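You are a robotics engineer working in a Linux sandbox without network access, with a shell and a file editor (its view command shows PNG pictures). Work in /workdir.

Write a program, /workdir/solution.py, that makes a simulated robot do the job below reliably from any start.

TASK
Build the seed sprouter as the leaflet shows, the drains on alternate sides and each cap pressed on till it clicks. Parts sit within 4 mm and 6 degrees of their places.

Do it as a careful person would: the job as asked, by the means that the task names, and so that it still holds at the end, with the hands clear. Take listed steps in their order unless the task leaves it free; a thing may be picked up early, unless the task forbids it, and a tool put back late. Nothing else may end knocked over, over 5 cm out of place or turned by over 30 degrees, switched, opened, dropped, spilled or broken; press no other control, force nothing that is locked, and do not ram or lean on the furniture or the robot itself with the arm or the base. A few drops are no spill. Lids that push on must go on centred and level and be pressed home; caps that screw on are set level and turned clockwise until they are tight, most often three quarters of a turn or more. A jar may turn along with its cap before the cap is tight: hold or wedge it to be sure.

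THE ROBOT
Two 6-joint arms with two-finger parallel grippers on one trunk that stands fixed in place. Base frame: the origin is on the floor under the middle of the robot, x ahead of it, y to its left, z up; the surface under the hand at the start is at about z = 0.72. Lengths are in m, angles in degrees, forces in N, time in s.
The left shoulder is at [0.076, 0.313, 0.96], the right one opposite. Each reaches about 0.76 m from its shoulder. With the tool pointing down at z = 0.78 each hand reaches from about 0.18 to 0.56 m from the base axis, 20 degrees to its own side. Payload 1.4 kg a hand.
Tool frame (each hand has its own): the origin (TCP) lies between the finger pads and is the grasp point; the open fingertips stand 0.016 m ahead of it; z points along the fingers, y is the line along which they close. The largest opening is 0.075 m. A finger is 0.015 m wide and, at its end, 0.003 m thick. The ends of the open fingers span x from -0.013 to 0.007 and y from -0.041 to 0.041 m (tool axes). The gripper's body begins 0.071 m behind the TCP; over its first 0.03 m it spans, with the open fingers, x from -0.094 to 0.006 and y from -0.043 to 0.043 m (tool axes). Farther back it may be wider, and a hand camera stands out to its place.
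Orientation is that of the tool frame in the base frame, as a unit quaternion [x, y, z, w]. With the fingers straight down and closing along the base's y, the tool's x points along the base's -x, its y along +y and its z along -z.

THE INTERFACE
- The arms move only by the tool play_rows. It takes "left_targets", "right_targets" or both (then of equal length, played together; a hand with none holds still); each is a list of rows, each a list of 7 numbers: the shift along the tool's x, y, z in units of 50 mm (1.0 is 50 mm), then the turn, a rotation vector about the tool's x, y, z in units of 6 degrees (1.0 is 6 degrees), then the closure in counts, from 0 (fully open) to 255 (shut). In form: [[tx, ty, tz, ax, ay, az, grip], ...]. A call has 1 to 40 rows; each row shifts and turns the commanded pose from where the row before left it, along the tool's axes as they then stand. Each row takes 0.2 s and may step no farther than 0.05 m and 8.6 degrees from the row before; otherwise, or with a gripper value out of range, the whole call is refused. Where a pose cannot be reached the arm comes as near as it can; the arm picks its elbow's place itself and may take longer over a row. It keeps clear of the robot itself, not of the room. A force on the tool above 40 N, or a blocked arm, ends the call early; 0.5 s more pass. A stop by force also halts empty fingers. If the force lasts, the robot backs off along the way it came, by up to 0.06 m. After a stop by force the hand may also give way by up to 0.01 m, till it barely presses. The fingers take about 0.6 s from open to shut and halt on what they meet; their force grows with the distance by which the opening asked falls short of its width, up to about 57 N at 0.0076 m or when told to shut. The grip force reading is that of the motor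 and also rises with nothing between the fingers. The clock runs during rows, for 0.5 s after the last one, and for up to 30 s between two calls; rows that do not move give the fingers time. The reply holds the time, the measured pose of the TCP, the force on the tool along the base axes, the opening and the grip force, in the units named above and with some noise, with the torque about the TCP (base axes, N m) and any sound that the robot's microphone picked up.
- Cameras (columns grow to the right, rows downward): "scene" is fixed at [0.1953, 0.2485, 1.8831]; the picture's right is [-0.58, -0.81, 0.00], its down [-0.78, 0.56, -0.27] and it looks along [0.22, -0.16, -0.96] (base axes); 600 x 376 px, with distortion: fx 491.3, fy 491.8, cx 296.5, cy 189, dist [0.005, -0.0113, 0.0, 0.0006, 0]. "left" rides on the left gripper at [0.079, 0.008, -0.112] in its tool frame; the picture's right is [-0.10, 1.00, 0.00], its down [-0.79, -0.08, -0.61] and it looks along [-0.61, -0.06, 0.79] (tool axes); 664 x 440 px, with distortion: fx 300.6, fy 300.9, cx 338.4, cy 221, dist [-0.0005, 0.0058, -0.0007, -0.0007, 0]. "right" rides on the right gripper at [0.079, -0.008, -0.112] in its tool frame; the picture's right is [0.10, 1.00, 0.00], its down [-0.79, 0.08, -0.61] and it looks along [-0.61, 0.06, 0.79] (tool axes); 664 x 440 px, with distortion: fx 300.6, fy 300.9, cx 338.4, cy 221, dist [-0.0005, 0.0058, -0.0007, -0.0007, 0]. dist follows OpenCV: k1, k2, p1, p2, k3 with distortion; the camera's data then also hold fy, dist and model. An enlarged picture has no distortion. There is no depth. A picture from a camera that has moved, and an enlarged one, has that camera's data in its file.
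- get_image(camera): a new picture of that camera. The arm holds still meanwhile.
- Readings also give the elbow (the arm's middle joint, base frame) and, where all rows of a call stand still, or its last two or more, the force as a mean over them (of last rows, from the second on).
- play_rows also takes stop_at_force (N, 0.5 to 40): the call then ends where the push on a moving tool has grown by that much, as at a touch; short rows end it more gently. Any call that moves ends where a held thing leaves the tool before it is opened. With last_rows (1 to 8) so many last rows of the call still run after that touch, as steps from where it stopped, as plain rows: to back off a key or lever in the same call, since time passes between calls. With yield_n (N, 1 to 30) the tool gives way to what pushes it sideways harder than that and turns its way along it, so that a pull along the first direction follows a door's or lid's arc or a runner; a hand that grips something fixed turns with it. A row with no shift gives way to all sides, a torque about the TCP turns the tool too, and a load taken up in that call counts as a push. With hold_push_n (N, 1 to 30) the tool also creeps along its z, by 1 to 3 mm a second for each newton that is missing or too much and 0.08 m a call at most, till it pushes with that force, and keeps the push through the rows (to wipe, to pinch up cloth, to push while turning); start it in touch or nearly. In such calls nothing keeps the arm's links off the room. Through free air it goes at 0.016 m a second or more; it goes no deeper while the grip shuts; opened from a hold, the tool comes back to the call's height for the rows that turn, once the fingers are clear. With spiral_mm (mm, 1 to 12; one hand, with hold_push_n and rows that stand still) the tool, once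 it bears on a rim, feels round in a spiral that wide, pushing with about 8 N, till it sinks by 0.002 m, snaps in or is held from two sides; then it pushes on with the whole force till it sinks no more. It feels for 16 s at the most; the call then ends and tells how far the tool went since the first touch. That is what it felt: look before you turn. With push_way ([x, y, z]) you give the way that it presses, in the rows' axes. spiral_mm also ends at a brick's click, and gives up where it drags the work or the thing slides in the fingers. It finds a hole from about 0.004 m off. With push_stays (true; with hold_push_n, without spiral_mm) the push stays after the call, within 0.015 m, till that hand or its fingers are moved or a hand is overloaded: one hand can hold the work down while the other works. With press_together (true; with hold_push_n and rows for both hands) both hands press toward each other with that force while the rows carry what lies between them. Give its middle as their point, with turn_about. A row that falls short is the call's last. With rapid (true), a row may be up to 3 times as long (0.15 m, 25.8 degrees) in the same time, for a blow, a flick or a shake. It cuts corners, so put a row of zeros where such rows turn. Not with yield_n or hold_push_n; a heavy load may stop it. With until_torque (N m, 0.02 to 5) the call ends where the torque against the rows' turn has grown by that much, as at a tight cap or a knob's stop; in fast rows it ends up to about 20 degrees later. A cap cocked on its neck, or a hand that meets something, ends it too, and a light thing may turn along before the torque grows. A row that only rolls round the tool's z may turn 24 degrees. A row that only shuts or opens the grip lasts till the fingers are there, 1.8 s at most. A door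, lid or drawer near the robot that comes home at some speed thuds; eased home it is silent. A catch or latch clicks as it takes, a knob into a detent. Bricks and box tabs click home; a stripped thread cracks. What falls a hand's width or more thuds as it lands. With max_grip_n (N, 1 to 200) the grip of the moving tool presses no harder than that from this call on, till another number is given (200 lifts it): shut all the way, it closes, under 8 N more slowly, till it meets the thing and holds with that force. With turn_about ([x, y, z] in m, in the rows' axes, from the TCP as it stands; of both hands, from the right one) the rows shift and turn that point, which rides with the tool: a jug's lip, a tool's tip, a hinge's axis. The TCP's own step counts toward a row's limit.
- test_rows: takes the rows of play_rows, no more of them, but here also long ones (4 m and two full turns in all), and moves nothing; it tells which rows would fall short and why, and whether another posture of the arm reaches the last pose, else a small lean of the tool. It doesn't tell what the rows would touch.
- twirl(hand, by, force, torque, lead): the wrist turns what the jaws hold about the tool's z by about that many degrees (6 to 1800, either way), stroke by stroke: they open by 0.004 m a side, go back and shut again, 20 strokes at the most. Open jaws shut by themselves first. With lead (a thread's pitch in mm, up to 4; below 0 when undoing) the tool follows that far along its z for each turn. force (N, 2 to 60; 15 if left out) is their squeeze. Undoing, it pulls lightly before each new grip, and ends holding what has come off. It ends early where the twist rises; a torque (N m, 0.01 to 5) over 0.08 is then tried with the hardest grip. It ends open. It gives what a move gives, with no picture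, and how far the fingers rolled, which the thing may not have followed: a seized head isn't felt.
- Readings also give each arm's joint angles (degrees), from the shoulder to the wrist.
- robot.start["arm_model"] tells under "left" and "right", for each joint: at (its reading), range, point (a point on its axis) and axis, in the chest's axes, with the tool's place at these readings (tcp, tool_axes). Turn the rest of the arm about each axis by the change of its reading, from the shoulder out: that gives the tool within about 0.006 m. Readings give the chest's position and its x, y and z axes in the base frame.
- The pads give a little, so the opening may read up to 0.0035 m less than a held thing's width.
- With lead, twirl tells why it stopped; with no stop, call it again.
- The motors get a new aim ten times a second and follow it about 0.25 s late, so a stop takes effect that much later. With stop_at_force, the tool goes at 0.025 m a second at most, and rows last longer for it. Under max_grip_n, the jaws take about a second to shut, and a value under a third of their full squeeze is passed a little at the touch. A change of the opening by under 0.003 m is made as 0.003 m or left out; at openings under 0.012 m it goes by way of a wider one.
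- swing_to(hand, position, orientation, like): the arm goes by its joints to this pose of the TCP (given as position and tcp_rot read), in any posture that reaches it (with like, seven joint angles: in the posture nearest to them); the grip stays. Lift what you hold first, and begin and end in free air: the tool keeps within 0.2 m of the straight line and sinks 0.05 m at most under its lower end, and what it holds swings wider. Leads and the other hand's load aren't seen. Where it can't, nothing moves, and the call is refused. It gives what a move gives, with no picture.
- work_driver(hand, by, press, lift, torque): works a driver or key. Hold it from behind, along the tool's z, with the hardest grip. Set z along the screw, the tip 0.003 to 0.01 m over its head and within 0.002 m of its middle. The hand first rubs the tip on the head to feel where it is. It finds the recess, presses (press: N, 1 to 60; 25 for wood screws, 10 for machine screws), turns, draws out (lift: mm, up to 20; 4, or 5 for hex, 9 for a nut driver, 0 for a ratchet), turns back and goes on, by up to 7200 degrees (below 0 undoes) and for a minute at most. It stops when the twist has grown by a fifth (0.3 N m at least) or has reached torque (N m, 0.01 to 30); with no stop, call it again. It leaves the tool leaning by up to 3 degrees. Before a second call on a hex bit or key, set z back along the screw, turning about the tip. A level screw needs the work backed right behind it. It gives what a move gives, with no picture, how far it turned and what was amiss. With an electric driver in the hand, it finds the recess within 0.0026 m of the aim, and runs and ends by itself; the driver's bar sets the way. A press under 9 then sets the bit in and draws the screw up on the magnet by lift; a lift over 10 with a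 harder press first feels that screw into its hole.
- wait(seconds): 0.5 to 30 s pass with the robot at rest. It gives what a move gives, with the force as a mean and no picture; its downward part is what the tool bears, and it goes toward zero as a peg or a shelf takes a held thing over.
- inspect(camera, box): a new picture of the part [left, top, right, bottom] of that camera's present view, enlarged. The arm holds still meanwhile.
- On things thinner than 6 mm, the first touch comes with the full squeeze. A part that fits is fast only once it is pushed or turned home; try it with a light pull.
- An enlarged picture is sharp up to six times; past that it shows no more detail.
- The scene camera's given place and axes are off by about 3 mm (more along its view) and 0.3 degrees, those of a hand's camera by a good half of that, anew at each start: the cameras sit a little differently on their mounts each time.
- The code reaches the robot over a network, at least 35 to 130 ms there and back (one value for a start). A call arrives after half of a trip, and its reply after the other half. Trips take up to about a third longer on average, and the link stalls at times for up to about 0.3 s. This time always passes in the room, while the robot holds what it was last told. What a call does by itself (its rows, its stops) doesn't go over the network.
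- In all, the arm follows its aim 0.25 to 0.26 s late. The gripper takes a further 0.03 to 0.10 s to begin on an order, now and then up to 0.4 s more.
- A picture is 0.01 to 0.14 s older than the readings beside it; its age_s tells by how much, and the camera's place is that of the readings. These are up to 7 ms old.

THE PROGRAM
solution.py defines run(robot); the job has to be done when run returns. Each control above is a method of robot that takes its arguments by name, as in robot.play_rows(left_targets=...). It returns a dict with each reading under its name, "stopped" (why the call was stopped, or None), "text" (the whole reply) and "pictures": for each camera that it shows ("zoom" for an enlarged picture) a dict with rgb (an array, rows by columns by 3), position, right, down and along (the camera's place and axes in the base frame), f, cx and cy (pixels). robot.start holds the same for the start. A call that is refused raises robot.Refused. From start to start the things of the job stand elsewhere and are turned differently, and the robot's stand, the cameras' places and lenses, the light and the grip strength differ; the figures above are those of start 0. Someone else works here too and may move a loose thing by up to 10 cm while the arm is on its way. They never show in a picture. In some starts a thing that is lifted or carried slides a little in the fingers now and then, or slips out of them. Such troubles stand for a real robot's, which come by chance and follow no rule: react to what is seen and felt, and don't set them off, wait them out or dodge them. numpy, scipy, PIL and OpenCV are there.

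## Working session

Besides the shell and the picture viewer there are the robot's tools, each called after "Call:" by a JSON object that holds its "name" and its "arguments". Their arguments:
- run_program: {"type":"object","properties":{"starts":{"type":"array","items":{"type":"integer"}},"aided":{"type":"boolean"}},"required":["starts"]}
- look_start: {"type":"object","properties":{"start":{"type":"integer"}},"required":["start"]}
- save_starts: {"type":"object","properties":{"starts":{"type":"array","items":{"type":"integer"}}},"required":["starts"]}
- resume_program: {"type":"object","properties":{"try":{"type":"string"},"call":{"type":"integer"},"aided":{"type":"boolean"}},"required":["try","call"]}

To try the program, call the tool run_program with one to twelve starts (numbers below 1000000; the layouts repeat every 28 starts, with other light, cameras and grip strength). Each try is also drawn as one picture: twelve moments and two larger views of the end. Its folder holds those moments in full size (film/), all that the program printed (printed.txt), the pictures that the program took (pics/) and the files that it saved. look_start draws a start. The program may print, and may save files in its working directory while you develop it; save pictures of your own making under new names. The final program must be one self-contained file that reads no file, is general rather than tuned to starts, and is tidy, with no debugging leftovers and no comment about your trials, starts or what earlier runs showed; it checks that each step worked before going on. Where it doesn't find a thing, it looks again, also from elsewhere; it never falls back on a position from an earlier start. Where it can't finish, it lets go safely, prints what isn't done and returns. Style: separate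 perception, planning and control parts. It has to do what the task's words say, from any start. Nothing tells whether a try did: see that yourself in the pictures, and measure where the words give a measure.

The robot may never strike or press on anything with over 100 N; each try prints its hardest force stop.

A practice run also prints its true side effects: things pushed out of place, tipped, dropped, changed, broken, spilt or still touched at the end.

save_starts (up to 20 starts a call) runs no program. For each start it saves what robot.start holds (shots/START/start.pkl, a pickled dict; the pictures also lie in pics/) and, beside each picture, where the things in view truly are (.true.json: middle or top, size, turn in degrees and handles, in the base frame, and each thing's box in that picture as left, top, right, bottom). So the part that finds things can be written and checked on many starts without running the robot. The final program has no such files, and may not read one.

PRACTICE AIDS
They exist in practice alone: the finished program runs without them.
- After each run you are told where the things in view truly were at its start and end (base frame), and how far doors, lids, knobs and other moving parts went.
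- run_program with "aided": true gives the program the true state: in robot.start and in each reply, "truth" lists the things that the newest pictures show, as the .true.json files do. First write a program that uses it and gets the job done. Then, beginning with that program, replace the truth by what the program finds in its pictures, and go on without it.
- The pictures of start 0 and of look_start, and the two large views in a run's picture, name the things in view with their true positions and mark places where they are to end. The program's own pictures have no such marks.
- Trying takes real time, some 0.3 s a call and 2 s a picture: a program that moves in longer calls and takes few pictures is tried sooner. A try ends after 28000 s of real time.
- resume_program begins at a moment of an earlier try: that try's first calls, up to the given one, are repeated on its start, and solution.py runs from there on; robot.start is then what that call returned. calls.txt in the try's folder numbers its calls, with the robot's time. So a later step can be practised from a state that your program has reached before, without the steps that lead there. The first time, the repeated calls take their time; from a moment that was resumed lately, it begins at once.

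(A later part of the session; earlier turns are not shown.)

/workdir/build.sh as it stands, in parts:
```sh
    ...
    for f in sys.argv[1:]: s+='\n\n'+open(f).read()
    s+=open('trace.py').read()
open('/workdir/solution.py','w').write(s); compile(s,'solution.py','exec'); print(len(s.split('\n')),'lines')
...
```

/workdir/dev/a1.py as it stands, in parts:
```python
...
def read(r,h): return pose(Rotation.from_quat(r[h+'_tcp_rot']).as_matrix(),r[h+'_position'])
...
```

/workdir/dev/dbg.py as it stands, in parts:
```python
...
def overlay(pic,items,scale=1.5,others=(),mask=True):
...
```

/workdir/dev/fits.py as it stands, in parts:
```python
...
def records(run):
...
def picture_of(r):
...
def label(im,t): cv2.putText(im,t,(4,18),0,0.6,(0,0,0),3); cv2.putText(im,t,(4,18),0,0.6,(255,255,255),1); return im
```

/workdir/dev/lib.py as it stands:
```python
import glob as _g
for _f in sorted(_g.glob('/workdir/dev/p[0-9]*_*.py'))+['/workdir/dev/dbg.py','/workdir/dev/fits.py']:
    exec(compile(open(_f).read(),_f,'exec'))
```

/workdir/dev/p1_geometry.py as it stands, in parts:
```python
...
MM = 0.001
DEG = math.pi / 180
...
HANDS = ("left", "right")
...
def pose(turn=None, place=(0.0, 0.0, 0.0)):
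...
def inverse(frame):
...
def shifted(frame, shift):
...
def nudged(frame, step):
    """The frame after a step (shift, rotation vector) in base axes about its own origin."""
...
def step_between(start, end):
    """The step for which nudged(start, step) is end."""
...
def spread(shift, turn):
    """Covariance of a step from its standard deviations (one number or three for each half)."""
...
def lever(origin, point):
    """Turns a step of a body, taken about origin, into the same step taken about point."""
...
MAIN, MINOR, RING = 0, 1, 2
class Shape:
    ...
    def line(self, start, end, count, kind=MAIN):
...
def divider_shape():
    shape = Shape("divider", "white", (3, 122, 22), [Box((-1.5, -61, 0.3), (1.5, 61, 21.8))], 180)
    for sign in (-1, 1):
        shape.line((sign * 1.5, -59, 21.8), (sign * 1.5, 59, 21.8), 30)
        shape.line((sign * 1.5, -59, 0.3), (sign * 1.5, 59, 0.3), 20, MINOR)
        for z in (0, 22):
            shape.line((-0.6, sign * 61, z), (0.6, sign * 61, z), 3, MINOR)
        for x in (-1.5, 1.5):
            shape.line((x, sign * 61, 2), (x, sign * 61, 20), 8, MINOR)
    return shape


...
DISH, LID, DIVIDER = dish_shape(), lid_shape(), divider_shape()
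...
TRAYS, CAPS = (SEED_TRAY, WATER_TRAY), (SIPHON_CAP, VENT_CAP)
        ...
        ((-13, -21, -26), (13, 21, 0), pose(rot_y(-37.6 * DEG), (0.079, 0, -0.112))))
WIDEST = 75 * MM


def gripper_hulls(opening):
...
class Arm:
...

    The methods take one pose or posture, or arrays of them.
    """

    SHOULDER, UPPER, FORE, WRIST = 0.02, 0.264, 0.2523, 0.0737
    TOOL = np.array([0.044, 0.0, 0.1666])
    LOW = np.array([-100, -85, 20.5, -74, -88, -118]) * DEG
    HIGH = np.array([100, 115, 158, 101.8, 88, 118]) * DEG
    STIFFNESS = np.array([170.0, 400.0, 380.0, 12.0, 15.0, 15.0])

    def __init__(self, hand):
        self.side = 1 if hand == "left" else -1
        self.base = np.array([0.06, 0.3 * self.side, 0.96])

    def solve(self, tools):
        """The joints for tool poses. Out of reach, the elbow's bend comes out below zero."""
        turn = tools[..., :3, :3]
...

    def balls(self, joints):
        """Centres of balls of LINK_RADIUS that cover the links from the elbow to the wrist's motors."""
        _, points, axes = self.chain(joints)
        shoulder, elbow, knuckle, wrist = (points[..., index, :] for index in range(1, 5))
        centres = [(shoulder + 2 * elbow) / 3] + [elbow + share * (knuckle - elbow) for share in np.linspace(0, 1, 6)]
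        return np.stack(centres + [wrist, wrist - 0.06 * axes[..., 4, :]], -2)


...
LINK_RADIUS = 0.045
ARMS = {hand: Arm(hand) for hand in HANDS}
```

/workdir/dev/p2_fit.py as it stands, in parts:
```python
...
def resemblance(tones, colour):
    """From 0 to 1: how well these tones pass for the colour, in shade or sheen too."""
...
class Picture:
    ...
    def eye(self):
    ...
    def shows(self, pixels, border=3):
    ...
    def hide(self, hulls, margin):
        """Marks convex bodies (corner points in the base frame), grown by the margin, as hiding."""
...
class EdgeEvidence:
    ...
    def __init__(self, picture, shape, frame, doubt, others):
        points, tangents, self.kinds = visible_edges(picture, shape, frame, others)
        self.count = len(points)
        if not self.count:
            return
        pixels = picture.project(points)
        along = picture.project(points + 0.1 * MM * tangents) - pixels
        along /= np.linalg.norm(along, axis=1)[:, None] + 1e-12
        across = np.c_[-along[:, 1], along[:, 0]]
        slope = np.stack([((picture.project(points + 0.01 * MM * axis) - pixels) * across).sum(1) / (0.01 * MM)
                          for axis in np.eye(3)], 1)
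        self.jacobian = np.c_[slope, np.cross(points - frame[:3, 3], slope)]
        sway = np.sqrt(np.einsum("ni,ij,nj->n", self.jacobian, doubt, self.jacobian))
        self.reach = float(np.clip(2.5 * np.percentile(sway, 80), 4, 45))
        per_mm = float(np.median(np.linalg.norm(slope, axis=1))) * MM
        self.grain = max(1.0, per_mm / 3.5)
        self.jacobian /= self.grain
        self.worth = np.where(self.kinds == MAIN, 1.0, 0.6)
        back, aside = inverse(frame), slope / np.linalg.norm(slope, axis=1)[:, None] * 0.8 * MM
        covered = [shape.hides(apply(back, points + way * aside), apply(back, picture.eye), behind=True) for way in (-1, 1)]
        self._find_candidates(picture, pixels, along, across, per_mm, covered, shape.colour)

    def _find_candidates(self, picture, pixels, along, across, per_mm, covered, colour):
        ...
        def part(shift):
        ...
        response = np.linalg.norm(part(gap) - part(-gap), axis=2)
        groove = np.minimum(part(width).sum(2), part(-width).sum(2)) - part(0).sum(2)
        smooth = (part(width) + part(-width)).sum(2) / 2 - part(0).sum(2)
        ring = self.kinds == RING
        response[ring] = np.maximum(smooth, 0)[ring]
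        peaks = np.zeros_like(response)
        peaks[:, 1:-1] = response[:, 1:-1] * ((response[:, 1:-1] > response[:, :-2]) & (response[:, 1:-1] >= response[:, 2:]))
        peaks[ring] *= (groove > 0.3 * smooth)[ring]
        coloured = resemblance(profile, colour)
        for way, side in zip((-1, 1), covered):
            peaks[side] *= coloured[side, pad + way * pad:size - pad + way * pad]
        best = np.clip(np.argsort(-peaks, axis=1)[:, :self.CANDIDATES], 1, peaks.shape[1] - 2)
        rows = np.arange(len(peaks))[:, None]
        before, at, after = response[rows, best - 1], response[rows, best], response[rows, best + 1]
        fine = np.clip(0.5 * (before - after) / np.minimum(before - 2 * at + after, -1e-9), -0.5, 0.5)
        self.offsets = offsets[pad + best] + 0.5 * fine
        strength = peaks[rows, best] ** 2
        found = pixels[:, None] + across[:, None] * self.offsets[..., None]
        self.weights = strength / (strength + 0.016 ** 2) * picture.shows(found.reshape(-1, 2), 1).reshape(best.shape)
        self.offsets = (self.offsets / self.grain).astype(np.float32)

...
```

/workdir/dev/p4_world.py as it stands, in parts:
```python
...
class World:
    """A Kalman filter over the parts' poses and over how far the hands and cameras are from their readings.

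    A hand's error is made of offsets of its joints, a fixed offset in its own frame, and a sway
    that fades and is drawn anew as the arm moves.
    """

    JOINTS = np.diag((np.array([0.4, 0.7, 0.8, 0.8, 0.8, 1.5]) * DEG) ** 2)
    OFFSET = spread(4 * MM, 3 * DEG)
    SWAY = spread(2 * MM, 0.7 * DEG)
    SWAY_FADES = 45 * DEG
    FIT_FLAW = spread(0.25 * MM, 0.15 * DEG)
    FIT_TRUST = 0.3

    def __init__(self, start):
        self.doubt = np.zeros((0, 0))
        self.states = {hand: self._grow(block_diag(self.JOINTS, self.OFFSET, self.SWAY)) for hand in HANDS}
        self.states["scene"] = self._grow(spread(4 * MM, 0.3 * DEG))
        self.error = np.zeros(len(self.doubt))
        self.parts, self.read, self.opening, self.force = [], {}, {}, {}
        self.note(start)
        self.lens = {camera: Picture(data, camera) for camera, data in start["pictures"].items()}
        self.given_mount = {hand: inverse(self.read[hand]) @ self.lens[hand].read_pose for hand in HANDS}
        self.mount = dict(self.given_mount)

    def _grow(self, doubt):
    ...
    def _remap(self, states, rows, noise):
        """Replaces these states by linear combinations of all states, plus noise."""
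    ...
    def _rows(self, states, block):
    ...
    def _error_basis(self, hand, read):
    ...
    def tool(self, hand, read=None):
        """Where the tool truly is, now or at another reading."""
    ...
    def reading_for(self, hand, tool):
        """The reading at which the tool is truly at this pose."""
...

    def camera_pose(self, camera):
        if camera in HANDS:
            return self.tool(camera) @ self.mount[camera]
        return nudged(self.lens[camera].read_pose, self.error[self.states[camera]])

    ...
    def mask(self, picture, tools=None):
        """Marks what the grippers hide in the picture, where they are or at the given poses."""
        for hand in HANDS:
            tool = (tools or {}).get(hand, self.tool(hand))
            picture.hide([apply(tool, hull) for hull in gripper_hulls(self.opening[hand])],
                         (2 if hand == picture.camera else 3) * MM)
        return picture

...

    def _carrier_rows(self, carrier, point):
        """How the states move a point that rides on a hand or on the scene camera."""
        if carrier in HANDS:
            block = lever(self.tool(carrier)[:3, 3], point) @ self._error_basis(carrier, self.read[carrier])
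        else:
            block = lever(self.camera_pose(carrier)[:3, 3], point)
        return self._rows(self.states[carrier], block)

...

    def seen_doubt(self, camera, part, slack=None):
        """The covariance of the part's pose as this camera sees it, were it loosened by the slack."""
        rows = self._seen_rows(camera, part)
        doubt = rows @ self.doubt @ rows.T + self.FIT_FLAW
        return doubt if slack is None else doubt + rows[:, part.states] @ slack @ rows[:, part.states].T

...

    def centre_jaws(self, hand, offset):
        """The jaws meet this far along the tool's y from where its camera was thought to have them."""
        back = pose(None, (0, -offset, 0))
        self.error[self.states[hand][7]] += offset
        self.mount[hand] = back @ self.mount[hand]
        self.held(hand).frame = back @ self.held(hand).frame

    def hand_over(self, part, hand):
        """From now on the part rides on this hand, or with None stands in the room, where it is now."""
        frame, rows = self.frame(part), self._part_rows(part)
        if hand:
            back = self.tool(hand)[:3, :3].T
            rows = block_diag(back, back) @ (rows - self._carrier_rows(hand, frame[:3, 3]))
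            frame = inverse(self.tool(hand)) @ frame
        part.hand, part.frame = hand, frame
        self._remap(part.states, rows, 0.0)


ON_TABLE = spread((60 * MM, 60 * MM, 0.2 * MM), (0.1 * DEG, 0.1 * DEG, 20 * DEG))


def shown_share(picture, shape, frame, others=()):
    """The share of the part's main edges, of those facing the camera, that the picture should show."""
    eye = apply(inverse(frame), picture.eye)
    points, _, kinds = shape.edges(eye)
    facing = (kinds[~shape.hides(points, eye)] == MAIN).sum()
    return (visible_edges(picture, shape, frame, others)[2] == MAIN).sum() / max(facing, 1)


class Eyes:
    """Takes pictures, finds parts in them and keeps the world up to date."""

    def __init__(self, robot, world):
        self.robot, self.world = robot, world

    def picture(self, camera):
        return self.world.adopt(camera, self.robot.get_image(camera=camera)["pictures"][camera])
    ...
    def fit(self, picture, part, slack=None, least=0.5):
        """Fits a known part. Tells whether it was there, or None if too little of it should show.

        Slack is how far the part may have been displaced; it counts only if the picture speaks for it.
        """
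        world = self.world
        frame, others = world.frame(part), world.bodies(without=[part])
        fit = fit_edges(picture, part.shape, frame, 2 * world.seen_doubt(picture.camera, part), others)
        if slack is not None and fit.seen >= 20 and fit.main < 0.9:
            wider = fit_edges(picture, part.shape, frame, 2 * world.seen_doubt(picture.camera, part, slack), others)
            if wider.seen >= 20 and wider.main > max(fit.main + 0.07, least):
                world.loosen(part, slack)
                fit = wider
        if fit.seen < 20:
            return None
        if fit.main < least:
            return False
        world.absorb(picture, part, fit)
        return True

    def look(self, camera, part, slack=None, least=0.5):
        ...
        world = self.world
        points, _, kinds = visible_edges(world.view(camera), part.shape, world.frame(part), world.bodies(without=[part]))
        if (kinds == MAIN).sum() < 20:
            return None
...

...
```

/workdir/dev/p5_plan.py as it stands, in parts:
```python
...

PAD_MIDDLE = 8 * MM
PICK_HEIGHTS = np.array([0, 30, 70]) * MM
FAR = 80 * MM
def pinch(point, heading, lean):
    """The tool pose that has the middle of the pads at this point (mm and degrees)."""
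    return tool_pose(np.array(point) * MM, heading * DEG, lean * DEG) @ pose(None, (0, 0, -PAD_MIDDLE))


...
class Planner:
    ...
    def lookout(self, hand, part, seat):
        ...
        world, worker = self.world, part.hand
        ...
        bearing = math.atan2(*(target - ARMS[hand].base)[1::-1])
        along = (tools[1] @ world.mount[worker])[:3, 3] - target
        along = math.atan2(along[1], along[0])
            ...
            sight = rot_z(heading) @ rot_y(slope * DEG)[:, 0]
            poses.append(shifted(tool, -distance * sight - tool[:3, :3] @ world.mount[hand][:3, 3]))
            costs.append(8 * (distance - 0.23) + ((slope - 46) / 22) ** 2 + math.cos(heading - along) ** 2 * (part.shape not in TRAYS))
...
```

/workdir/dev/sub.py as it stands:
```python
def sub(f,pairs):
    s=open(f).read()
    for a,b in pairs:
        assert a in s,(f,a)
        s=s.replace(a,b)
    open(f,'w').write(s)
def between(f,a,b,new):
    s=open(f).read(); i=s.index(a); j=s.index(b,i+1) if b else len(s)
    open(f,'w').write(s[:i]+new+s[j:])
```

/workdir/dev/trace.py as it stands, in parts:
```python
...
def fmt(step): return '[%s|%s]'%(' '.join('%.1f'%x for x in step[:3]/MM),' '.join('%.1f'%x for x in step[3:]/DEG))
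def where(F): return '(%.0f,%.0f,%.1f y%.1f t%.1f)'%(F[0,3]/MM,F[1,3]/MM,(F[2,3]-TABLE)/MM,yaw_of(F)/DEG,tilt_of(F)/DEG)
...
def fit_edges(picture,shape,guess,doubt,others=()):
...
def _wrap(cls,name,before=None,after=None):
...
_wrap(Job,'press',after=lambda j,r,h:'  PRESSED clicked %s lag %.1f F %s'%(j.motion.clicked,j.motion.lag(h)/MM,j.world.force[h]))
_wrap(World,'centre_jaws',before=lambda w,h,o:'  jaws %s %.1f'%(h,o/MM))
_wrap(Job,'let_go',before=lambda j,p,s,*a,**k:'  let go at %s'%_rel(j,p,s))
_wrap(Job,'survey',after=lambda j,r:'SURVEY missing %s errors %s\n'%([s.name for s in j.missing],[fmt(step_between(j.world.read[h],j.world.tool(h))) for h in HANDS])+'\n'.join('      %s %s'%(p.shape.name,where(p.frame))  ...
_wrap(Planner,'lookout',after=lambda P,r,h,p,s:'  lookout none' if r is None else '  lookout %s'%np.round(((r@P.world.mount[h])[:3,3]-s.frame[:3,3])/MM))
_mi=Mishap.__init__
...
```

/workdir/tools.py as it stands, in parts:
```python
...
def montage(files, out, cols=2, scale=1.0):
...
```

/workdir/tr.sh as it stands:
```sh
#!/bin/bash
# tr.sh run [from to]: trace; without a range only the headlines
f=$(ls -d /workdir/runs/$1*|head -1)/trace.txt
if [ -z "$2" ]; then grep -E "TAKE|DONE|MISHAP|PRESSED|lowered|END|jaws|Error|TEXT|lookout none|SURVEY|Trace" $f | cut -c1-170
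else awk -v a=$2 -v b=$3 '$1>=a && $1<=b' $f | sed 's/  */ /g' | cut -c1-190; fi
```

```bash
cd /workdir/dev
python3 - <<'P'
from sub import *
sub('p1_geometry.py',[('[170.0, 400.0, 380.0, 12.0, 15.0, 15.0]','[170.0, 400.0, 380.0, 11.0, 13.0, 13.0]'),
('shape.line((sign * 1.5, -59, 21.8), (sign * 1.5, 59, 21.8), 30)','shape.line((sign * 1.5, -59, 21.8), (sign * 1.5, 59, 21.8), 44)'),
('shape.line((sign * 1.5, -59, 0.3), (sign * 1.5, 59, 0.3), 20, MINOR)','shape.line((sign * 1.5, -59, 0.3), (sign * 1.5, 59, 0.3), 28, MINOR)')])
sub('p2_fit.py',[('''        self.reach = float(np.clip(2.5 * np.percentile(sway, 80), 4, 45))
        per_mm = float(np.median(np.linalg.norm(slope, axis=1))) * MM
        self.grain = max(1.0, per_mm / 3.5)
''','''        per_mm = float(np.median(np.linalg.norm(slope, axis=1))) * MM
        self.grain = max(1.0, per_mm / 3.5)
        self.reach = float(np.clip(2.5 * np.percentile(sway, 80), 4, 45 * self.grain))
'''),
('''        coloured = resemblance(profile, colour)
        for way, side in zip((-1, 1), covered):
            peaks[side] *= coloured[side, pad + way * pad:size - pad + way * pad]
        best = np.clip(np.argsort(-peaks, axis=1)[:, :self.CANDIDATES], 1, peaks.shape[1] - 2)
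''','''        coloured = resemblance(profile, colour)
        tint = np.maximum(covered[0][:, None] * coloured[:, :-2 * pad], covered[1][:, None] * coloured[:, 2 * pad:])
        tint = np.where((covered[0] | covered[1])[:, None], 0.4 + 0.6 * tint, 1.0).astype(np.float32)
        best = np.clip(np.argsort(-peaks * tint, axis=1)[:, :self.CANDIDATES], 1, peaks.shape[1] - 2)
'''),
('''        self.weights = strength / (strength + 0.016 ** 2) * picture.shows(found.reshape(-1, 2), 1).reshape(best.shape)
''','''        shown = picture.shows(found.reshape(-1, 2), 1).reshape(best.shape)
        self.weights = strength / (strength + 0.016 ** 2) * tint[rows, best] * shown
''')])
P
cd ..; ./tr.sh 011_start1 | head -30; grep -n "siphon cap" runs/011_start1/trace.txt | sed -n '30,75p' | sed 's/  */ /g' | cut -c1-170
```

```text
  57   46.1 SURVEY missing ['divider holder'] errors ['[3.8 -1.5 -0.7|-0.6 -2.0 1.4]', '[0.7 -2.2 -5.3|0.3 1.5 -1.3]']
  64   46.1 TAKE seed tray (342,207,0.0 y-88.4 t0.0) left lean 0 cost 1.0 
  74   60.9   jaws left -0.5
  93   79.4   lowered [-0.1 -0.2 -1.5|-0.0 -0.1 0.0] lag 4.5
 102   83.5 DONE seed tray rel [-0.2 -0.5 0.0|0.0 -0.0 -0.1] at (423,48,39.1 y-90.3 t0.0)
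 102   83.5 TAKE divider (324,-295,-0.0 y84.1 t0.0) right lean 20 cost 1.5 
 146  134.8   lowered [-0.2 0.6 -0.6|-0.1 0.1 -0.2] lag 2.6
 154  138.6 DONE divider rel [0.3 -0.6 -0.5|-0.9 0.3 -0.3] at (423,47,49.5 y89.2 t1.1)
 154  138.6 TAKE siphon cap (234,317,-0.0 y-0.0 t0.0) left lean 0 cost 2.0 
 185  183.0   lowered [-0.3 0.6 0.1|0.1 0.1 -0.0] lag 5.1
 187  184.2    TEXT heard: snap
 187  184.2   PRESSED clicked True lag 7.3 F [ 1.4 -3.  14.1]
 194  188.7 DONE siphon cap rel [-0.1 0.3 1.8|-0.7 0.7 -0.0] at (423,14,52.2 y-166.7 t1.2)
 194  188.7 TAKE seed tray (328,550,0.0 y108.7 t0.0) left lean 10 cost 1.2 
 205  207.6   jaws left -0.3
 219  225.2   lowered [0.2 0.4 -1.6|-0.1 -0.2 0.2] lag 5.2
 226  229.2 DONE seed tray rel [0.3 -0.1 -0.2|-0.1 -0.0 0.2] at (424,46,74.2 y89.5 t0.3)
 226  229.2 TAKE divider (323,-296,-0.0 y83.9 t0.0) right lean 20 cost 1.5 
 266  275.4   lowered [1.3 0.3 -1.2|-0.1 -0.2 -0.0] lag 5.4
 275  279.7 DONE divider rel [1.0 -0.6 -0.5|-0.5 -0.0 0.0] at (425,46,84.6 y89.5 t0.8)
 275  279.7 TAKE siphon cap (545,125,-0.0 y0.3 t0.0) left lean 20 cost 2.5 
 307  318.2   lowered [1.0 -0.1 -0.0|-0.1 0.2 0.0] lag 4.4
 310  319.4    TEXT heard: snap
 310  319.4   PRESSED clicked True lag 6.4 F [-2.7  1.3 16.1]
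 317  323.9 DONE siphon cap rel [0.0 0.1 0.3|0.1 0.4 0.0] at (425,80,85.2 y-0.6 t0.6)
 317  323.9 TAKE seed tray (432,368,-0.0 y-90.5 t0.0) left lean 10 cost 1.1 
 328  340.4   jaws left 0.0
 348  362.5   lowered [0.4 0.3 -1.6|-0.0 -0.0 -0.1] lag 5.5
 357  367.3 DONE seed tray rel [0.9 -1.1 -0.7|-0.1 -0.0 -0.1] at (425,44,108.5 y-91.0 t0.4)
 357  367.3 TAKE divider (323,-296,-0.0 y83.9 t0.1) right lean 30 cost 3.5 
305: 194 188.7 fit l x6.0 siphon cap n85 m0.53 0.00 r0.00 [-1.0 -0.8 1.3|-1.2 1.1 -1.0] sd [1.2 1.1 1.1|1.3 1.4 26.7]
306: 194 188.7 fit l x6.0 siphon cap n85 m0.61 0.00 r0.00 [-0.9 -0.5 3.2|-2.6 1.4 0.1] sd [3.1 3.0 3.0|3.1 3.1 26.8]
307: 194 188.7 DONE siphon cap rel [-0.1 0.3 1.8|-0.7 0.7 -0.0] at (423,14,52.2 y-166.7 t1.2)
433: 275 279.7 TAKE siphon cap (545,125,-0.0 y0.3 t0.0) left lean 20 cost 2.5 
437: 279 288.5 fit l x4.8 siphon cap n86 m0.85 0.00 r0.00 [-0.2 -1.8 -0.5|-0.6 0.6 -1.0] sd [3.6 3.6 3.1|1.1 1.1 28.2]
438: 279 288.5 fit l x4.8 siphon cap n86 m0.85 0.00 r0.00 [-0.2 -1.9 -0.6|-0.6 0.6 -0.5] sd [5.6 5.5 3.1|1.1 1.1 28.4]
440: 281 291.1 fit l x4.5 siphon cap n86 m0.89 0.00 r0.00 [0.6 -0.7 -0.3|-0.2 0.5 1.0] sd [1.8 1.9 2.1|0.9 0.9 27.6]
441: 281 291.1 fit l x4.5 siphon cap n86 m0.90 0.00 r0.00 [0.6 -0.8 -0.4|-0.2 0.5 0.6] sd [4.6 4.7 2.1|0.9 0.9 27.7]
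443: 283 293.1 fit l x4.1 siphon cap n86 m0.92 0.00 r0.00 [0.6 0.8 -0.5|-0.2 0.2 -0.5] sd [1.5 1.7 1.7|0.9 0.8 27.4]
446: 286 296.6 fit l x4.0 siphon cap n45 m0.97 0.00 r0.00 [-0.9 -0.1 -0.3|-0.4 0.7 -0.0] sd [3.2 2.4 1.7|1.6 1.6 27.4]
448: 286 296.6 INSTALL siphon cap on (424,46,74.1 y89.4 t0.3)
454: 291 305.2 fit l x4.1 siphon cap n45 m0.98 0.00 r0.00 [-0.2 0.3 0.3|-0.3 0.5 -0.3] sd [0.7 1.1 1.1|1.3 1.4 27.3]
458: 293 305.2 fit r x6.0 siphon cap n33 m0.97 0.00 r0.00 [-0.2 0.1 0.2|0.1 -0.1 0.2] sd [1.2 1.3 1.4|1.2 1.3 27.1]
463: 296 307.6 fit r x6.0 siphon cap n28 m0.91 0.00 r0.00 [-0.0 -0.4 0.1|-0.1 -0.1 0.1] sd [1.2 1.2 1.1|1.1 1.3 27.1]
469: 300 311.2 fit r x6.0 siphon cap n27 m0.96 0.00 r0.00 [-0.1 0.1 0.2|0.1 0.0 0.1] sd [1.2 1.1 1.1|1.1 1.2 27.1]
475: 304 315.0 fit r x6.0 siphon cap n33 m0.97 0.00 r0.00 [-0.4 -0.1 -0.1|0.1 0.1 0.1] sd [1.2 1.2 1.1|1.1 1.2 27.1]
481: 308 318.2 fit r x6.1 siphon cap n27 m0.62 0.00 r0.00 [-0.2 0.8 0.3|0.2 0.4 0.2] sd [1.6 1.5 1.5|1.2 1.2 27.1]
482: 308 318.2 fit r x6.1 siphon cap n28 m0.64 0.00 r0.00 [-0.4 0.8 0.6|2.4 1.5 1.0] sd [2.7 4.0 4.5|6.3 3.8 27.1]
495: 316 323.9 fit r x6.0 siphon cap n87 m0.77 0.00 r0.00 [-0.3 -0.7 1.7|0.3 0.1 0.3] sd [1.7 1.7 1.7|1.8 1.8 27.1]
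496: 316 323.9 fit r x6.0 siphon cap n87 m0.77 0.00 r0.00 [-0.8 -1.3 2.2|0.4 0.0 0.1] sd [3.3 3.3 3.3|3.3 3.4 27.3]
497: 317 323.9 fit l x5.3 siphon cap n86 m0.66 0.00 r0.00 [-0.4 -0.2 0.6|-0.4 0.1 0.8] sd [1.1 1.2 1.1|1.3 1.3 27.0]
498: 317 323.9 fit l x5.3 siphon cap n86 m0.67 0.00 r0.00 [-0.5 0.3 1.3|-0.5 -0.2 0.1] sd [3.0 3.1 3.1|3.1 3.1 27.1]
499: 317 323.9 DONE siphon cap rel [0.0 0.1 0.3|0.1 0.4 0.0] at (425,80,85.2 y-0.6 t0.6)
673: 427 438.7 TAKE siphon cap (602,160,-0.0 y0.2 t0.0) left lean 30 cost 2.8 
677: 431 447.3 fit l x4.5 siphon cap n86 m0.83 0.00 r0.00 [1.0 -0.7 -0.7|0.7 -0.1 1.5] sd [3.6 3.5 3.1|1.0 1.0 28.3]
678: 431 447.3 fit l x4.5 siphon cap n86 m0.83 0.00 r0.00 [1.0 -0.7 -0.8|0.7 -0.1 0.6] sd [5.6 5.5 3.1|1.0 1.0 28.4]
680: 433 449.6 fit l x4.3 siphon cap n86 m0.86 0.00 r0.00 [0.6 -0.5 -1.0|0.1 -0.0 0.4] sd [2.1 1.8 2.0|0.9 0.9 27.9]
681: 433 449.6 fit l x4.3 siphon cap n86 m0.86 0.00 r0.00 [0.7 -0.5 -1.1|-0.1 0.0 0.6] sd [4.7 4.6 2.1|0.9 0.9 28.0]
683: 435 451.7 fit l x4.0 siphon cap n86 m0.85 0.00 r0.00 [0.4 -0.2 -0.7|0.7 -0.0 -0.6] sd [1.8 1.5 1.7|0.8 0.9 27.9]
684: 435 451.7 fit l x4.0 siphon cap n86 m0.82 0.00 r0.00 [0.3 -0.3 -0.7|0.5 -0.0 -0.6] sd [4.6 4.5 1.7|0.8 0.9 28.0]
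687: 438 455.1 fit l x4.1 siphon cap n48 m0.96 0.00 r0.00 [0.3 -0.1 0.2|-0.3 -0.1 -0.1] sd [2.0 3.5 1.7|1.6 1.6 27.7]
689: 438 455.1 INSTALL siphon cap on (425,45,108.6 y-91.1 t0.4)
695: 443 465.5 fit l x4.1 siphon cap n49 m0.89 0.00 r0.00 [-0.1 0.2 0.1|0.0 0.1 -0.1] sd [1.0 1.1 0.9|1.3 1.3 27.6]
696: 443 465.5 fit l x4.1 siphon cap n48 m0.91 0.00 r0.00 [-0.1 0.2 0.1|0.1 0.2 0.0] sd [3.2 3.2 4.3|5.2 5.2 27.6]
700: 445 465.5 fit r x6.0 siphon cap n29 m0.95 0.00 r0.00 [-0.1 -0.4 -0.1|0.0 0.0 -0.0] sd [1.2 1.4 1.2|1.2 1.3 27.5]
705: 448 467.7 fit r x6.0 siphon cap n27 m0.97 0.00 r0.00 [0.0 0.1 -0.1|0.1 -0.0 0.0] sd [1.0 1.1 1.0|1.2 1.2 27.5]
710: 451 469.8 fit r x6.0 siphon cap n27 m0.97 0.00 r0.00 [0.2 0.1 -0.1|0.1 -0.1 0.0] sd [1.0 1.1 1.0|1.2 1.3 27.5]
738: 468 485.9 fit r x6.0 siphon cap n51 m0.88 0.00 r0.00 [0.1 -0.0 0.8|0.5 0.2 -0.1] sd [1.8 1.8 1.7|1.8 1.9 27.6]
739: 468 485.9 fit r x6.0 siphon cap n51 m0.88 0.00 r0.00 [-0.1 -0.3 1.0|0.6 0.2 -0.0] sd [3.3 3.3 3.3|3.4 3.4 27.7]
740: 469 485.9 fit l x5.7 siphon cap n86 m0.81 0.00 r0.00 [-1.2 -0.5 1.2|-0.1 0.6 1.2] sd [1.1 1.3 1.1|1.4 1.5 27.4]
741: 469 485.9 fit l x5.7 siphon cap n86 m0.81 0.00 r0.00 [-1.5 -0.1 1.8|-0.2 0.4 0.1] sd [3.0 3.1 3.0|3.2 3.2 27.6]
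742: 469 485.9 DONE siphon cap rel [0.2 -0.1 0.2|-0.3 0.0 -0.0] at (425,12,120.2 y-31.2 t0.7)
855: 537 583.6 TAKE siphon cap (662,486,-0.0 y0.0 t0.0) left lean 45 cost 4.8 
859: 541 596.6 fit l x4.1 siphon cap n86 m0.88 0.00 r0.00 [-0.1 2.2 -2.0|0.7 0.2 0.2] sd [3.8 3.7 3.1|1.0 1.0 28.3]
860: 541 596.6 fit l x4.1 siphon cap n87 m0.87 0.00 r0.00 [-0.1 2.3 -2.0|0.7 0.2 -0.1] sd [5.7 5.6 3.1|1.0 1.0 28.4]
862: 543 598.9 fit l x4.1 siphon cap n86 m0.87 0.00 r0.00 [0.4 0.4 -0.8|0.2 0.0 0.3] sd [2.1 1.9 1.9|0.9 0.9 27.9]
```

```bash
cd /workdir/dev && awk '$1>=545 && $1<=575' ../runs/011_start1/trace.txt | grep -E "fit . x.* siphon" | sed 's/  */ /g' | cut -c1-150; cat > r1.py <<'P'
from lib import *
# r1.py run from to shape: refit with present code
R=[r for r in records(sys.argv[1]) if int(sys.argv[2])<=r.n<=int(sys.argv[3]) and sys.argv[4] in r.shape.name]; ims=[]
for r in R:
    p=picture_of(r); f=fit_edges(p,r.shape,r.guess,r.doubt,r.others)
    print(r.n,r.cam,'n%d m%.2f %.2f'%(f.seen,f.main,f.minor),'new',fmt(step_between(r.guess,f.frame)),'old',fmt(step_between(r.guess,r.frame))[:22])
    ims.append(label(overlay(p,[(r.shape,f.frame)],0.7,r.others),'%d %s'%(r.n,r.cam)))
montage(ims[:12],'/workdir/tmp/a.png',3)
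P
rm -f ../tmp/a.png; python3 r1.py 011_start1 545 566 siphon
```

```text
 545 601.0 fit l x4.2 siphon cap n86 m0.86 0.00 r0.00 [1.1 -2.2 -0.7|0.3 -0.2 -0.5] sd [1.8 1.6 1.5|0.8 0.9 27.9]
 545 601.0 fit l x4.2 siphon cap n86 m0.87 0.00 r0.00 [1.2 -2.2 -0.7|0.3 -0.3 0.8] sd [4.6 4.5 1.5|0.8 0.9 28.1]
 547 602.9 fit l x4.3 siphon cap n86 m0.89 0.00 r0.00 [0.4 -0.3 0.3|0.2 -0.2 0.9] sd [1.4 1.0 0.9|0.7 0.8 27.8]
 547 602.9 fit l x4.3 siphon cap n86 m0.90 0.00 r0.00 [0.5 -0.3 0.3|0.2 -0.2 1.1] sd [4.5 4.4 0.9|0.7 0.8 27.9]
 550 606.4 fit l x4.2 siphon cap n53 m0.56 0.00 r0.00 [-0.3 0.8 -0.4|0.0 0.1 -0.1] sd [2.4 3.2 1.5|1.6 1.6 27.7]
 550 606.4 fit l x4.2 siphon cap n55 m0.85 0.00 r0.00 [7.3 5.0 -4.2|-2.3 5.4 -10.7] sd [4.4 3.9 4.5|4.0 6.3 27.8]
 554 615.9 fit l x4.6 siphon cap n57 m0.82 0.00 r0.00 [1.6 0.6 -0.3|0.5 0.3 -4.2] sd [2.1 0.9 0.6|1.8 2.0 20.2]
 554 615.9 fit l x4.6 siphon cap n57 m0.82 0.00 r0.00 [1.9 0.7 -0.4|0.6 0.3 -4.1] sd [4.5 1.9 4.3|3.3 6.9 20.2]
 556 615.9 fit r x6.0 siphon cap n52 m0.05 0.00 r0.00 [-0.3 -0.1 0.0|-0.1 0.0 0.5] sd [1.8 1.1 0.8|1.4 1.5 18.0]
 556 615.9 fit r x6.0 siphon cap n35 m0.26 0.00 r0.00 [-6.4 -2.0 4.4|-0.6 1.7 -0.1] sd [4.3 2.0 4.3|3.0 6.8 18.0]
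 559 618.4 fit r x6.0 siphon cap n52 m0.05 0.00 r0.00 [0.8 0.2 -0.1|0.1 -0.2 -0.2] sd [1.8 1.1 1.0|1.5 1.5 18.0]
 559 618.4 fit r x6.0 siphon cap n29 m0.26 0.00 r0.00 [-6.3 -2.1 4.1|0.2 -0.7 0.8] sd [4.3 2.1 4.4|3.3 6.7 18.0]
 563 622.1 fit r x6.0 siphon cap n51 m0.03 0.00 r0.00 [-0.0 0.1 0.2|-0.0 -0.0 0.4] sd [1.9 1.3 1.1|1.6 1.5 18.0]
 563 622.1 fit r x6.0 siphon cap n26 m0.24 0.00 r0.00 [-6.1 -2.0 4.4|0.5 -1.7 0.7] sd [4.4 2.2 4.4|3.3 6.7 18.0]
 567 626.0 fit r x6.0 siphon cap n49 m0.09 0.00 r0.00 [-1.4 -0.0 0.6|-0.2 0.3 1.1] sd [2.0 1.3 1.2|1.5 1.5 18.0]
 567 626.0 fit r x6.0 siphon cap n27 m0.21 0.00 r0.00 [-5.8 -1.8 4.1|0.2 -0.4 0.2] sd [4.4 2.2 4.4|3.3 6.7 18.0]
 570 628.1 fit r x6.0 siphon cap n50 m0.07 0.00 r0.00 [-0.3 0.3 0.6|-0.1 0.0 0.9] sd [2.0 1.3 1.2|1.5 1.5 18.0]
 570 628.1 fit r x6.0 siphon cap n23 m0.25 0.00 r0.00 [-6.1 -1.9 4.1|1.0 -2.6 0.5] sd [4.4 2.2 4.4|3.3 6.7 18.0]
 573 630.3 fit r x6.0 siphon cap n51 m0.04 0.00 r0.00 [0.2 0.2 0.1|0.0 -0.0 0.0] sd [2.3 1.8 1.7|1.8 1.5 18.0]
 573 630.3 fit r x6.0 siphon cap n51 m0.19 0.00 r0.00 [-6.5 -1.4 5.8|2.8 -6.5 1.1] sd [4.5 2.6 4.6|3.5 6.7 18.0]
545 left n86 m0.84 0.00 new [  1.1  -2.2  -0.7] mm [ 0.35 -0.19 -0.27] deg old [  1.1  -2.2  -0.7] mm
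545 left n86 m0.85 0.00 new [  1.1  -2.3  -0.7] mm [ 0.23 -0.27  0.40] deg old [  1.2  -2.2  -0.7] mm
547 left n86 m0.86 0.00 new [  0.4  -0.3   0.3] mm [ 0.24 -0.20  0.94] deg old [  0.4  -0.3   0.3] mm
547 left n86 m0.86 0.00 new [  0.5  -0.3   0.3] mm [ 0.24 -0.23  1.01] deg old [  0.5  -0.3   0.3] mm
550 left n53 m0.83 0.00 new [ -0.6   0.8  -0.3] mm [ 0.42  0.35 -0.51] deg old [ -0.3   0.8  -0.4] mm
550 left n55 m0.84 0.00 new [  7.1   4.9  -4.1] mm [-2.46  5.54 -10.16] deg old [  7.3   5.0  -4.2] mm
554 left n57 m0.83 0.00 new [  1.5   0.6  -0.3] mm [ 0.52  0.40 -4.75] deg old [  1.6   0.6  -0.3] mm
554 left n55 m0.83 0.00 new [ -0.1  -0.4  -0.1] mm [-0.23  1.13 -1.36] deg old [  1.9   0.7  -0.4] mm
556 right n54 m0.11 0.00 new [ -0.4  -0.5  -0.5] mm [ 0.25  0.33 -2.57] deg old [ -0.3  -0.1   0.0] mm
556 right n24 m0.41 0.00 new [ -8.0  -2.8   5.2] mm [-0.93  2.35  0.33] deg old [ -6.4  -2.0   4.4] mm
559 right n51 m0.16 0.00 new [ -2.2  -0.4   0.6] mm [-0.56  0.26  3.64] deg old [  0.8   0.2  -0.1] mm
559 right n50 m0.16 0.00 new [ -3.0  -1.5  -2.6] mm [-1.54  3.38  0.17] deg old [ -6.3  -2.1   4.1] mm
563 right n51 m0.20 0.00 new [ -1.5  -1.2  -0.9] mm [-0.23  0.11  0.54] deg old [ -0.0   0.1   0.2] mm
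563 right n48 m0.16 0.00 new [ -1.7  -0.4   2.2] mm [ 0.29 -1.03  0.72] deg old [ -6.1  -2.0   4.4] mm
```

View /workdir/tmp/a.png

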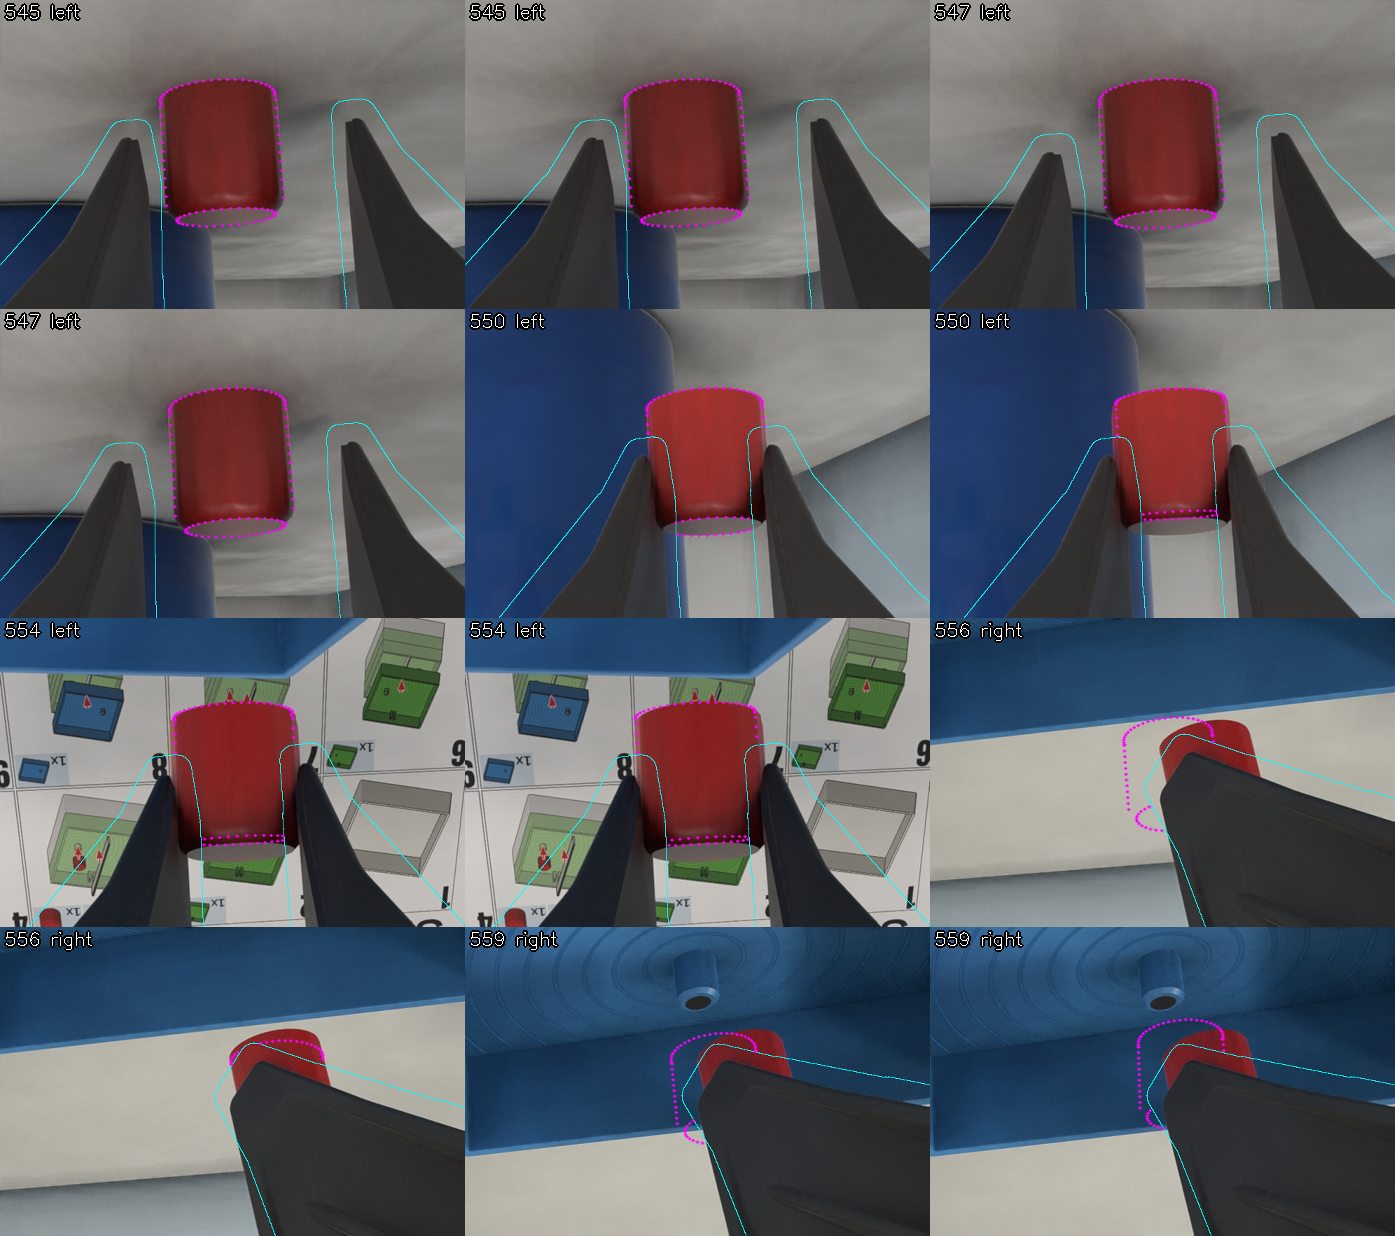

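```bash
cd /workdir/dev && python3 - <<'P'
from sub import *
sub('p1_geometry.py',[('''WIDEST = 75 * MM
''','''WIDEST = 75 * MM
PADS = np.array([0.0, 0.0, 8 * MM])
'''),
('''    def balls(self, joints):''','''    def hulls(self, joints):
        """The links as corner points of convex pieces."""
        balls, ways = self.balls(joints), 0.8 * LINK_RADIUS * np.vstack([np.eye(3), -np.eye(3)])
        return [np.vstack([a + ways, b + ways]) for a, b in zip(balls, balls[1:])]

    def balls(self, joints):''')])
sub('p4_world.py',[
('''    A hand's error is made of offsets of its joints, a fixed offset in its own frame, and a sway
    that fades and is drawn anew as the arm moves.
''','''    A hand's error is made of offsets of its joints, a fixed offset in its own frame, and a sway
    that fades and is drawn anew as the arm moves. Its camera sits a little off its given mount.
'''),
('''    FIT_FLAW =''','''    MOUNT = np.eye(3) * (1.5 * MM) ** 2
    PINCHED = spread((MM, 0.3 * MM, MM), (0.5 * DEG, DEG, 0.5 * DEG))
    FIT_FLAW ='''),
('''        self.states["scene"] = self._grow(spread(4 * MM, 0.3 * DEG))
''','''        self.states["scene"] = self._grow(spread(4 * MM, 0.3 * DEG))
        self.mount_states = {hand: self._grow(self.MOUNT) for hand in HANDS}
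'''),
('''        self.mount = dict(self.given_mount)
''',''),
('''    def camera_pose(self, camera):
        if camera in HANDS:
            return self.tool(camera) @ self.mount[camera]
''','''    def mount(self, hand):
        return shifted(self.given_mount[hand], self.error[self.mount_states[hand]])

    def camera_pose(self, camera):
        if camera in HANDS:
            return self.tool(camera) @ self.mount(camera)
'''),
('''        """Marks what the grippers hide in the picture, where they are or at the given poses."""''',
 '''        """Marks what the arms hide in the picture, where they are or with their tools at the given poses."""'''),
('''                         (2 if hand == picture.camera else 3) * MM)
''','''                         (1.5 if hand == picture.camera else 2) * MM)
            if hand != picture.camera:
                picture.hide(ARMS[hand].hulls(ARMS[hand].solve(self.reading_for(hand, tool))), 10 * MM)
'''),
])
between('p4_world.py','    def _carrier_rows(','    def seen_doubt(','''    def _tool_rows(self, hand, point):
        """How the states move a point that rides on a hand."""
        return self._rows(self.states[hand], lever(self.tool(hand)[:3, 3], point) @ self._error_basis(hand, self.read[hand]))

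    def _camera_rows(self, camera, point):
        """How the states move a point that rides on a camera."""
        if camera not in HANDS:
            return self._rows(self.states[camera], lever(self.camera_pose(camera)[:3, 3], point))
        rows = self._tool_rows(camera, point)
        rows[:3, self.mount_states[camera]] = self.tool(camera)[:3, :3]
        return rows

    def _part_rows(self, part):
        if not part.hand:
            return self._rows(part.states, np.eye(6))
        turn = self.tool(part.hand)[:3, :3]
        return self._rows(part.states, block_diag(turn, turn)) + self._tool_rows(part.hand, self.frame(part)[:3, 3])

    def _seen_rows(self, camera, part):
        return self._part_rows(part) - self._camera_rows(camera, self.frame(part)[:3, 3])

    def camera_doubt(self, camera, point):
        rows = self._camera_rows(camera, point)
        return rows @ self.doubt @ rows.T

''')
between('p4_world.py','    def centre_jaws(','ON_TABLE =','''    def hand_over(self, part, hand):
        """From now on the part rides on this hand, or with None stands in the room, where it is now."""
        frame, rows = self.frame(part), self._part_rows(part)
        if hand:
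            back = self.tool(hand)[:3, :3].T
            rows = block_diag(back, back) @ (rows - self._tool_rows(hand, frame[:3, 3]))
            frame = inverse(self.tool(hand)) @ frame
        part.hand, part.frame = hand, frame
        self._remap(part.states, rows, 0.0)

    def pinch(self, part, hand, grasp):
        """The hand has shut on the part near this grasp, and so has centred it and laid it flat to the pads."""
        self.hand_over(part, hand)
        ideal = inverse(grasp)
        spin = np.outer(ideal[:3, 2], ideal[:3, 2]) * (part.shape in (LID, *CAPS))
        to_part = lever(PADS, ideal[:3, 3])
        kept = to_part @ block_diag(np.diag([1.0, 0.0, 1.0]), np.diag([0.0, 1.0, 0.0]) + spin) @ np.linalg.inv(to_part)
        part.frame = nudged(ideal, kept @ step_between(ideal, part.frame))
        noise = self.PINCHED + block_diag(np.zeros((3, 3)), spin * (2 * DEG) ** 2)
        self._remap(part.states, self._rows(part.states, kept), to_part @ noise @ to_part.T)


def slide(part, scale=1.0):
    """How far a held part may have slid between the pads."""
    to_part = lever(PADS, part.frame[:3, 3])
    return to_part @ spread((3 * MM, 0.3 * MM, 3 * MM), (0.4 * DEG, 5 * DEG, 0.4 * DEG)) @ to_part.T * scale ** 2


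''')
sub('p4_world.py',[('''        if slack is not None and fit.seen >= 20 and fit.main < 0.9:''','''        if slack is not None and fit.seen >= FEWEST and fit.main < 0.88:'''),
('''            if wider.seen >= 20 and wider.main > max(fit.main + 0.07, least):''','''            if wider.seen >= FEWEST and wider.main > max(fit.main + 0.1, least + 0.08):'''),
('        if fit.seen < 20:','        if fit.seen < FEWEST:'),('        if (kinds == MAIN).sum() < 20:','        if (kinds == MAIN).sum() < FEWEST:'),
('ON_TABLE =','FEWEST = 16\nON_TABLE =')])
sub('p5_plan.py',[('PAD_MIDDLE = 8 * MM\n',''),('pose(None, (0, 0, -PAD_MIDDLE))','pose(None, -PADS)'),('world.mount[worker]','world.mount(worker)'),('world.mount[hand]','world.mount(hand)')])
sub('trace.py',[('P.world.mount[h]','P.world.mount(h)'),("_wrap(World,'centre_jaws',before=lambda w,h,o:'  jaws %s %.1f'%(h,o/MM))\n","")])
P
grep -n "PAD_MIDDLE\|mount\[" p*.py
```

```text
p4_world.py:85:        return shifted(self.given_mount[hand], self.error[self.mount_states[hand]])
p4_world.py:122:            self.read[camera] = picture.read_pose @ inverse(self.given_mount[camera])
p7_job.py:127:            world.centre_jaws(hand, 0.7 * apply(part.frame @ carry.grasp, (0, 0, PAD_MIDDLE))[1])
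```

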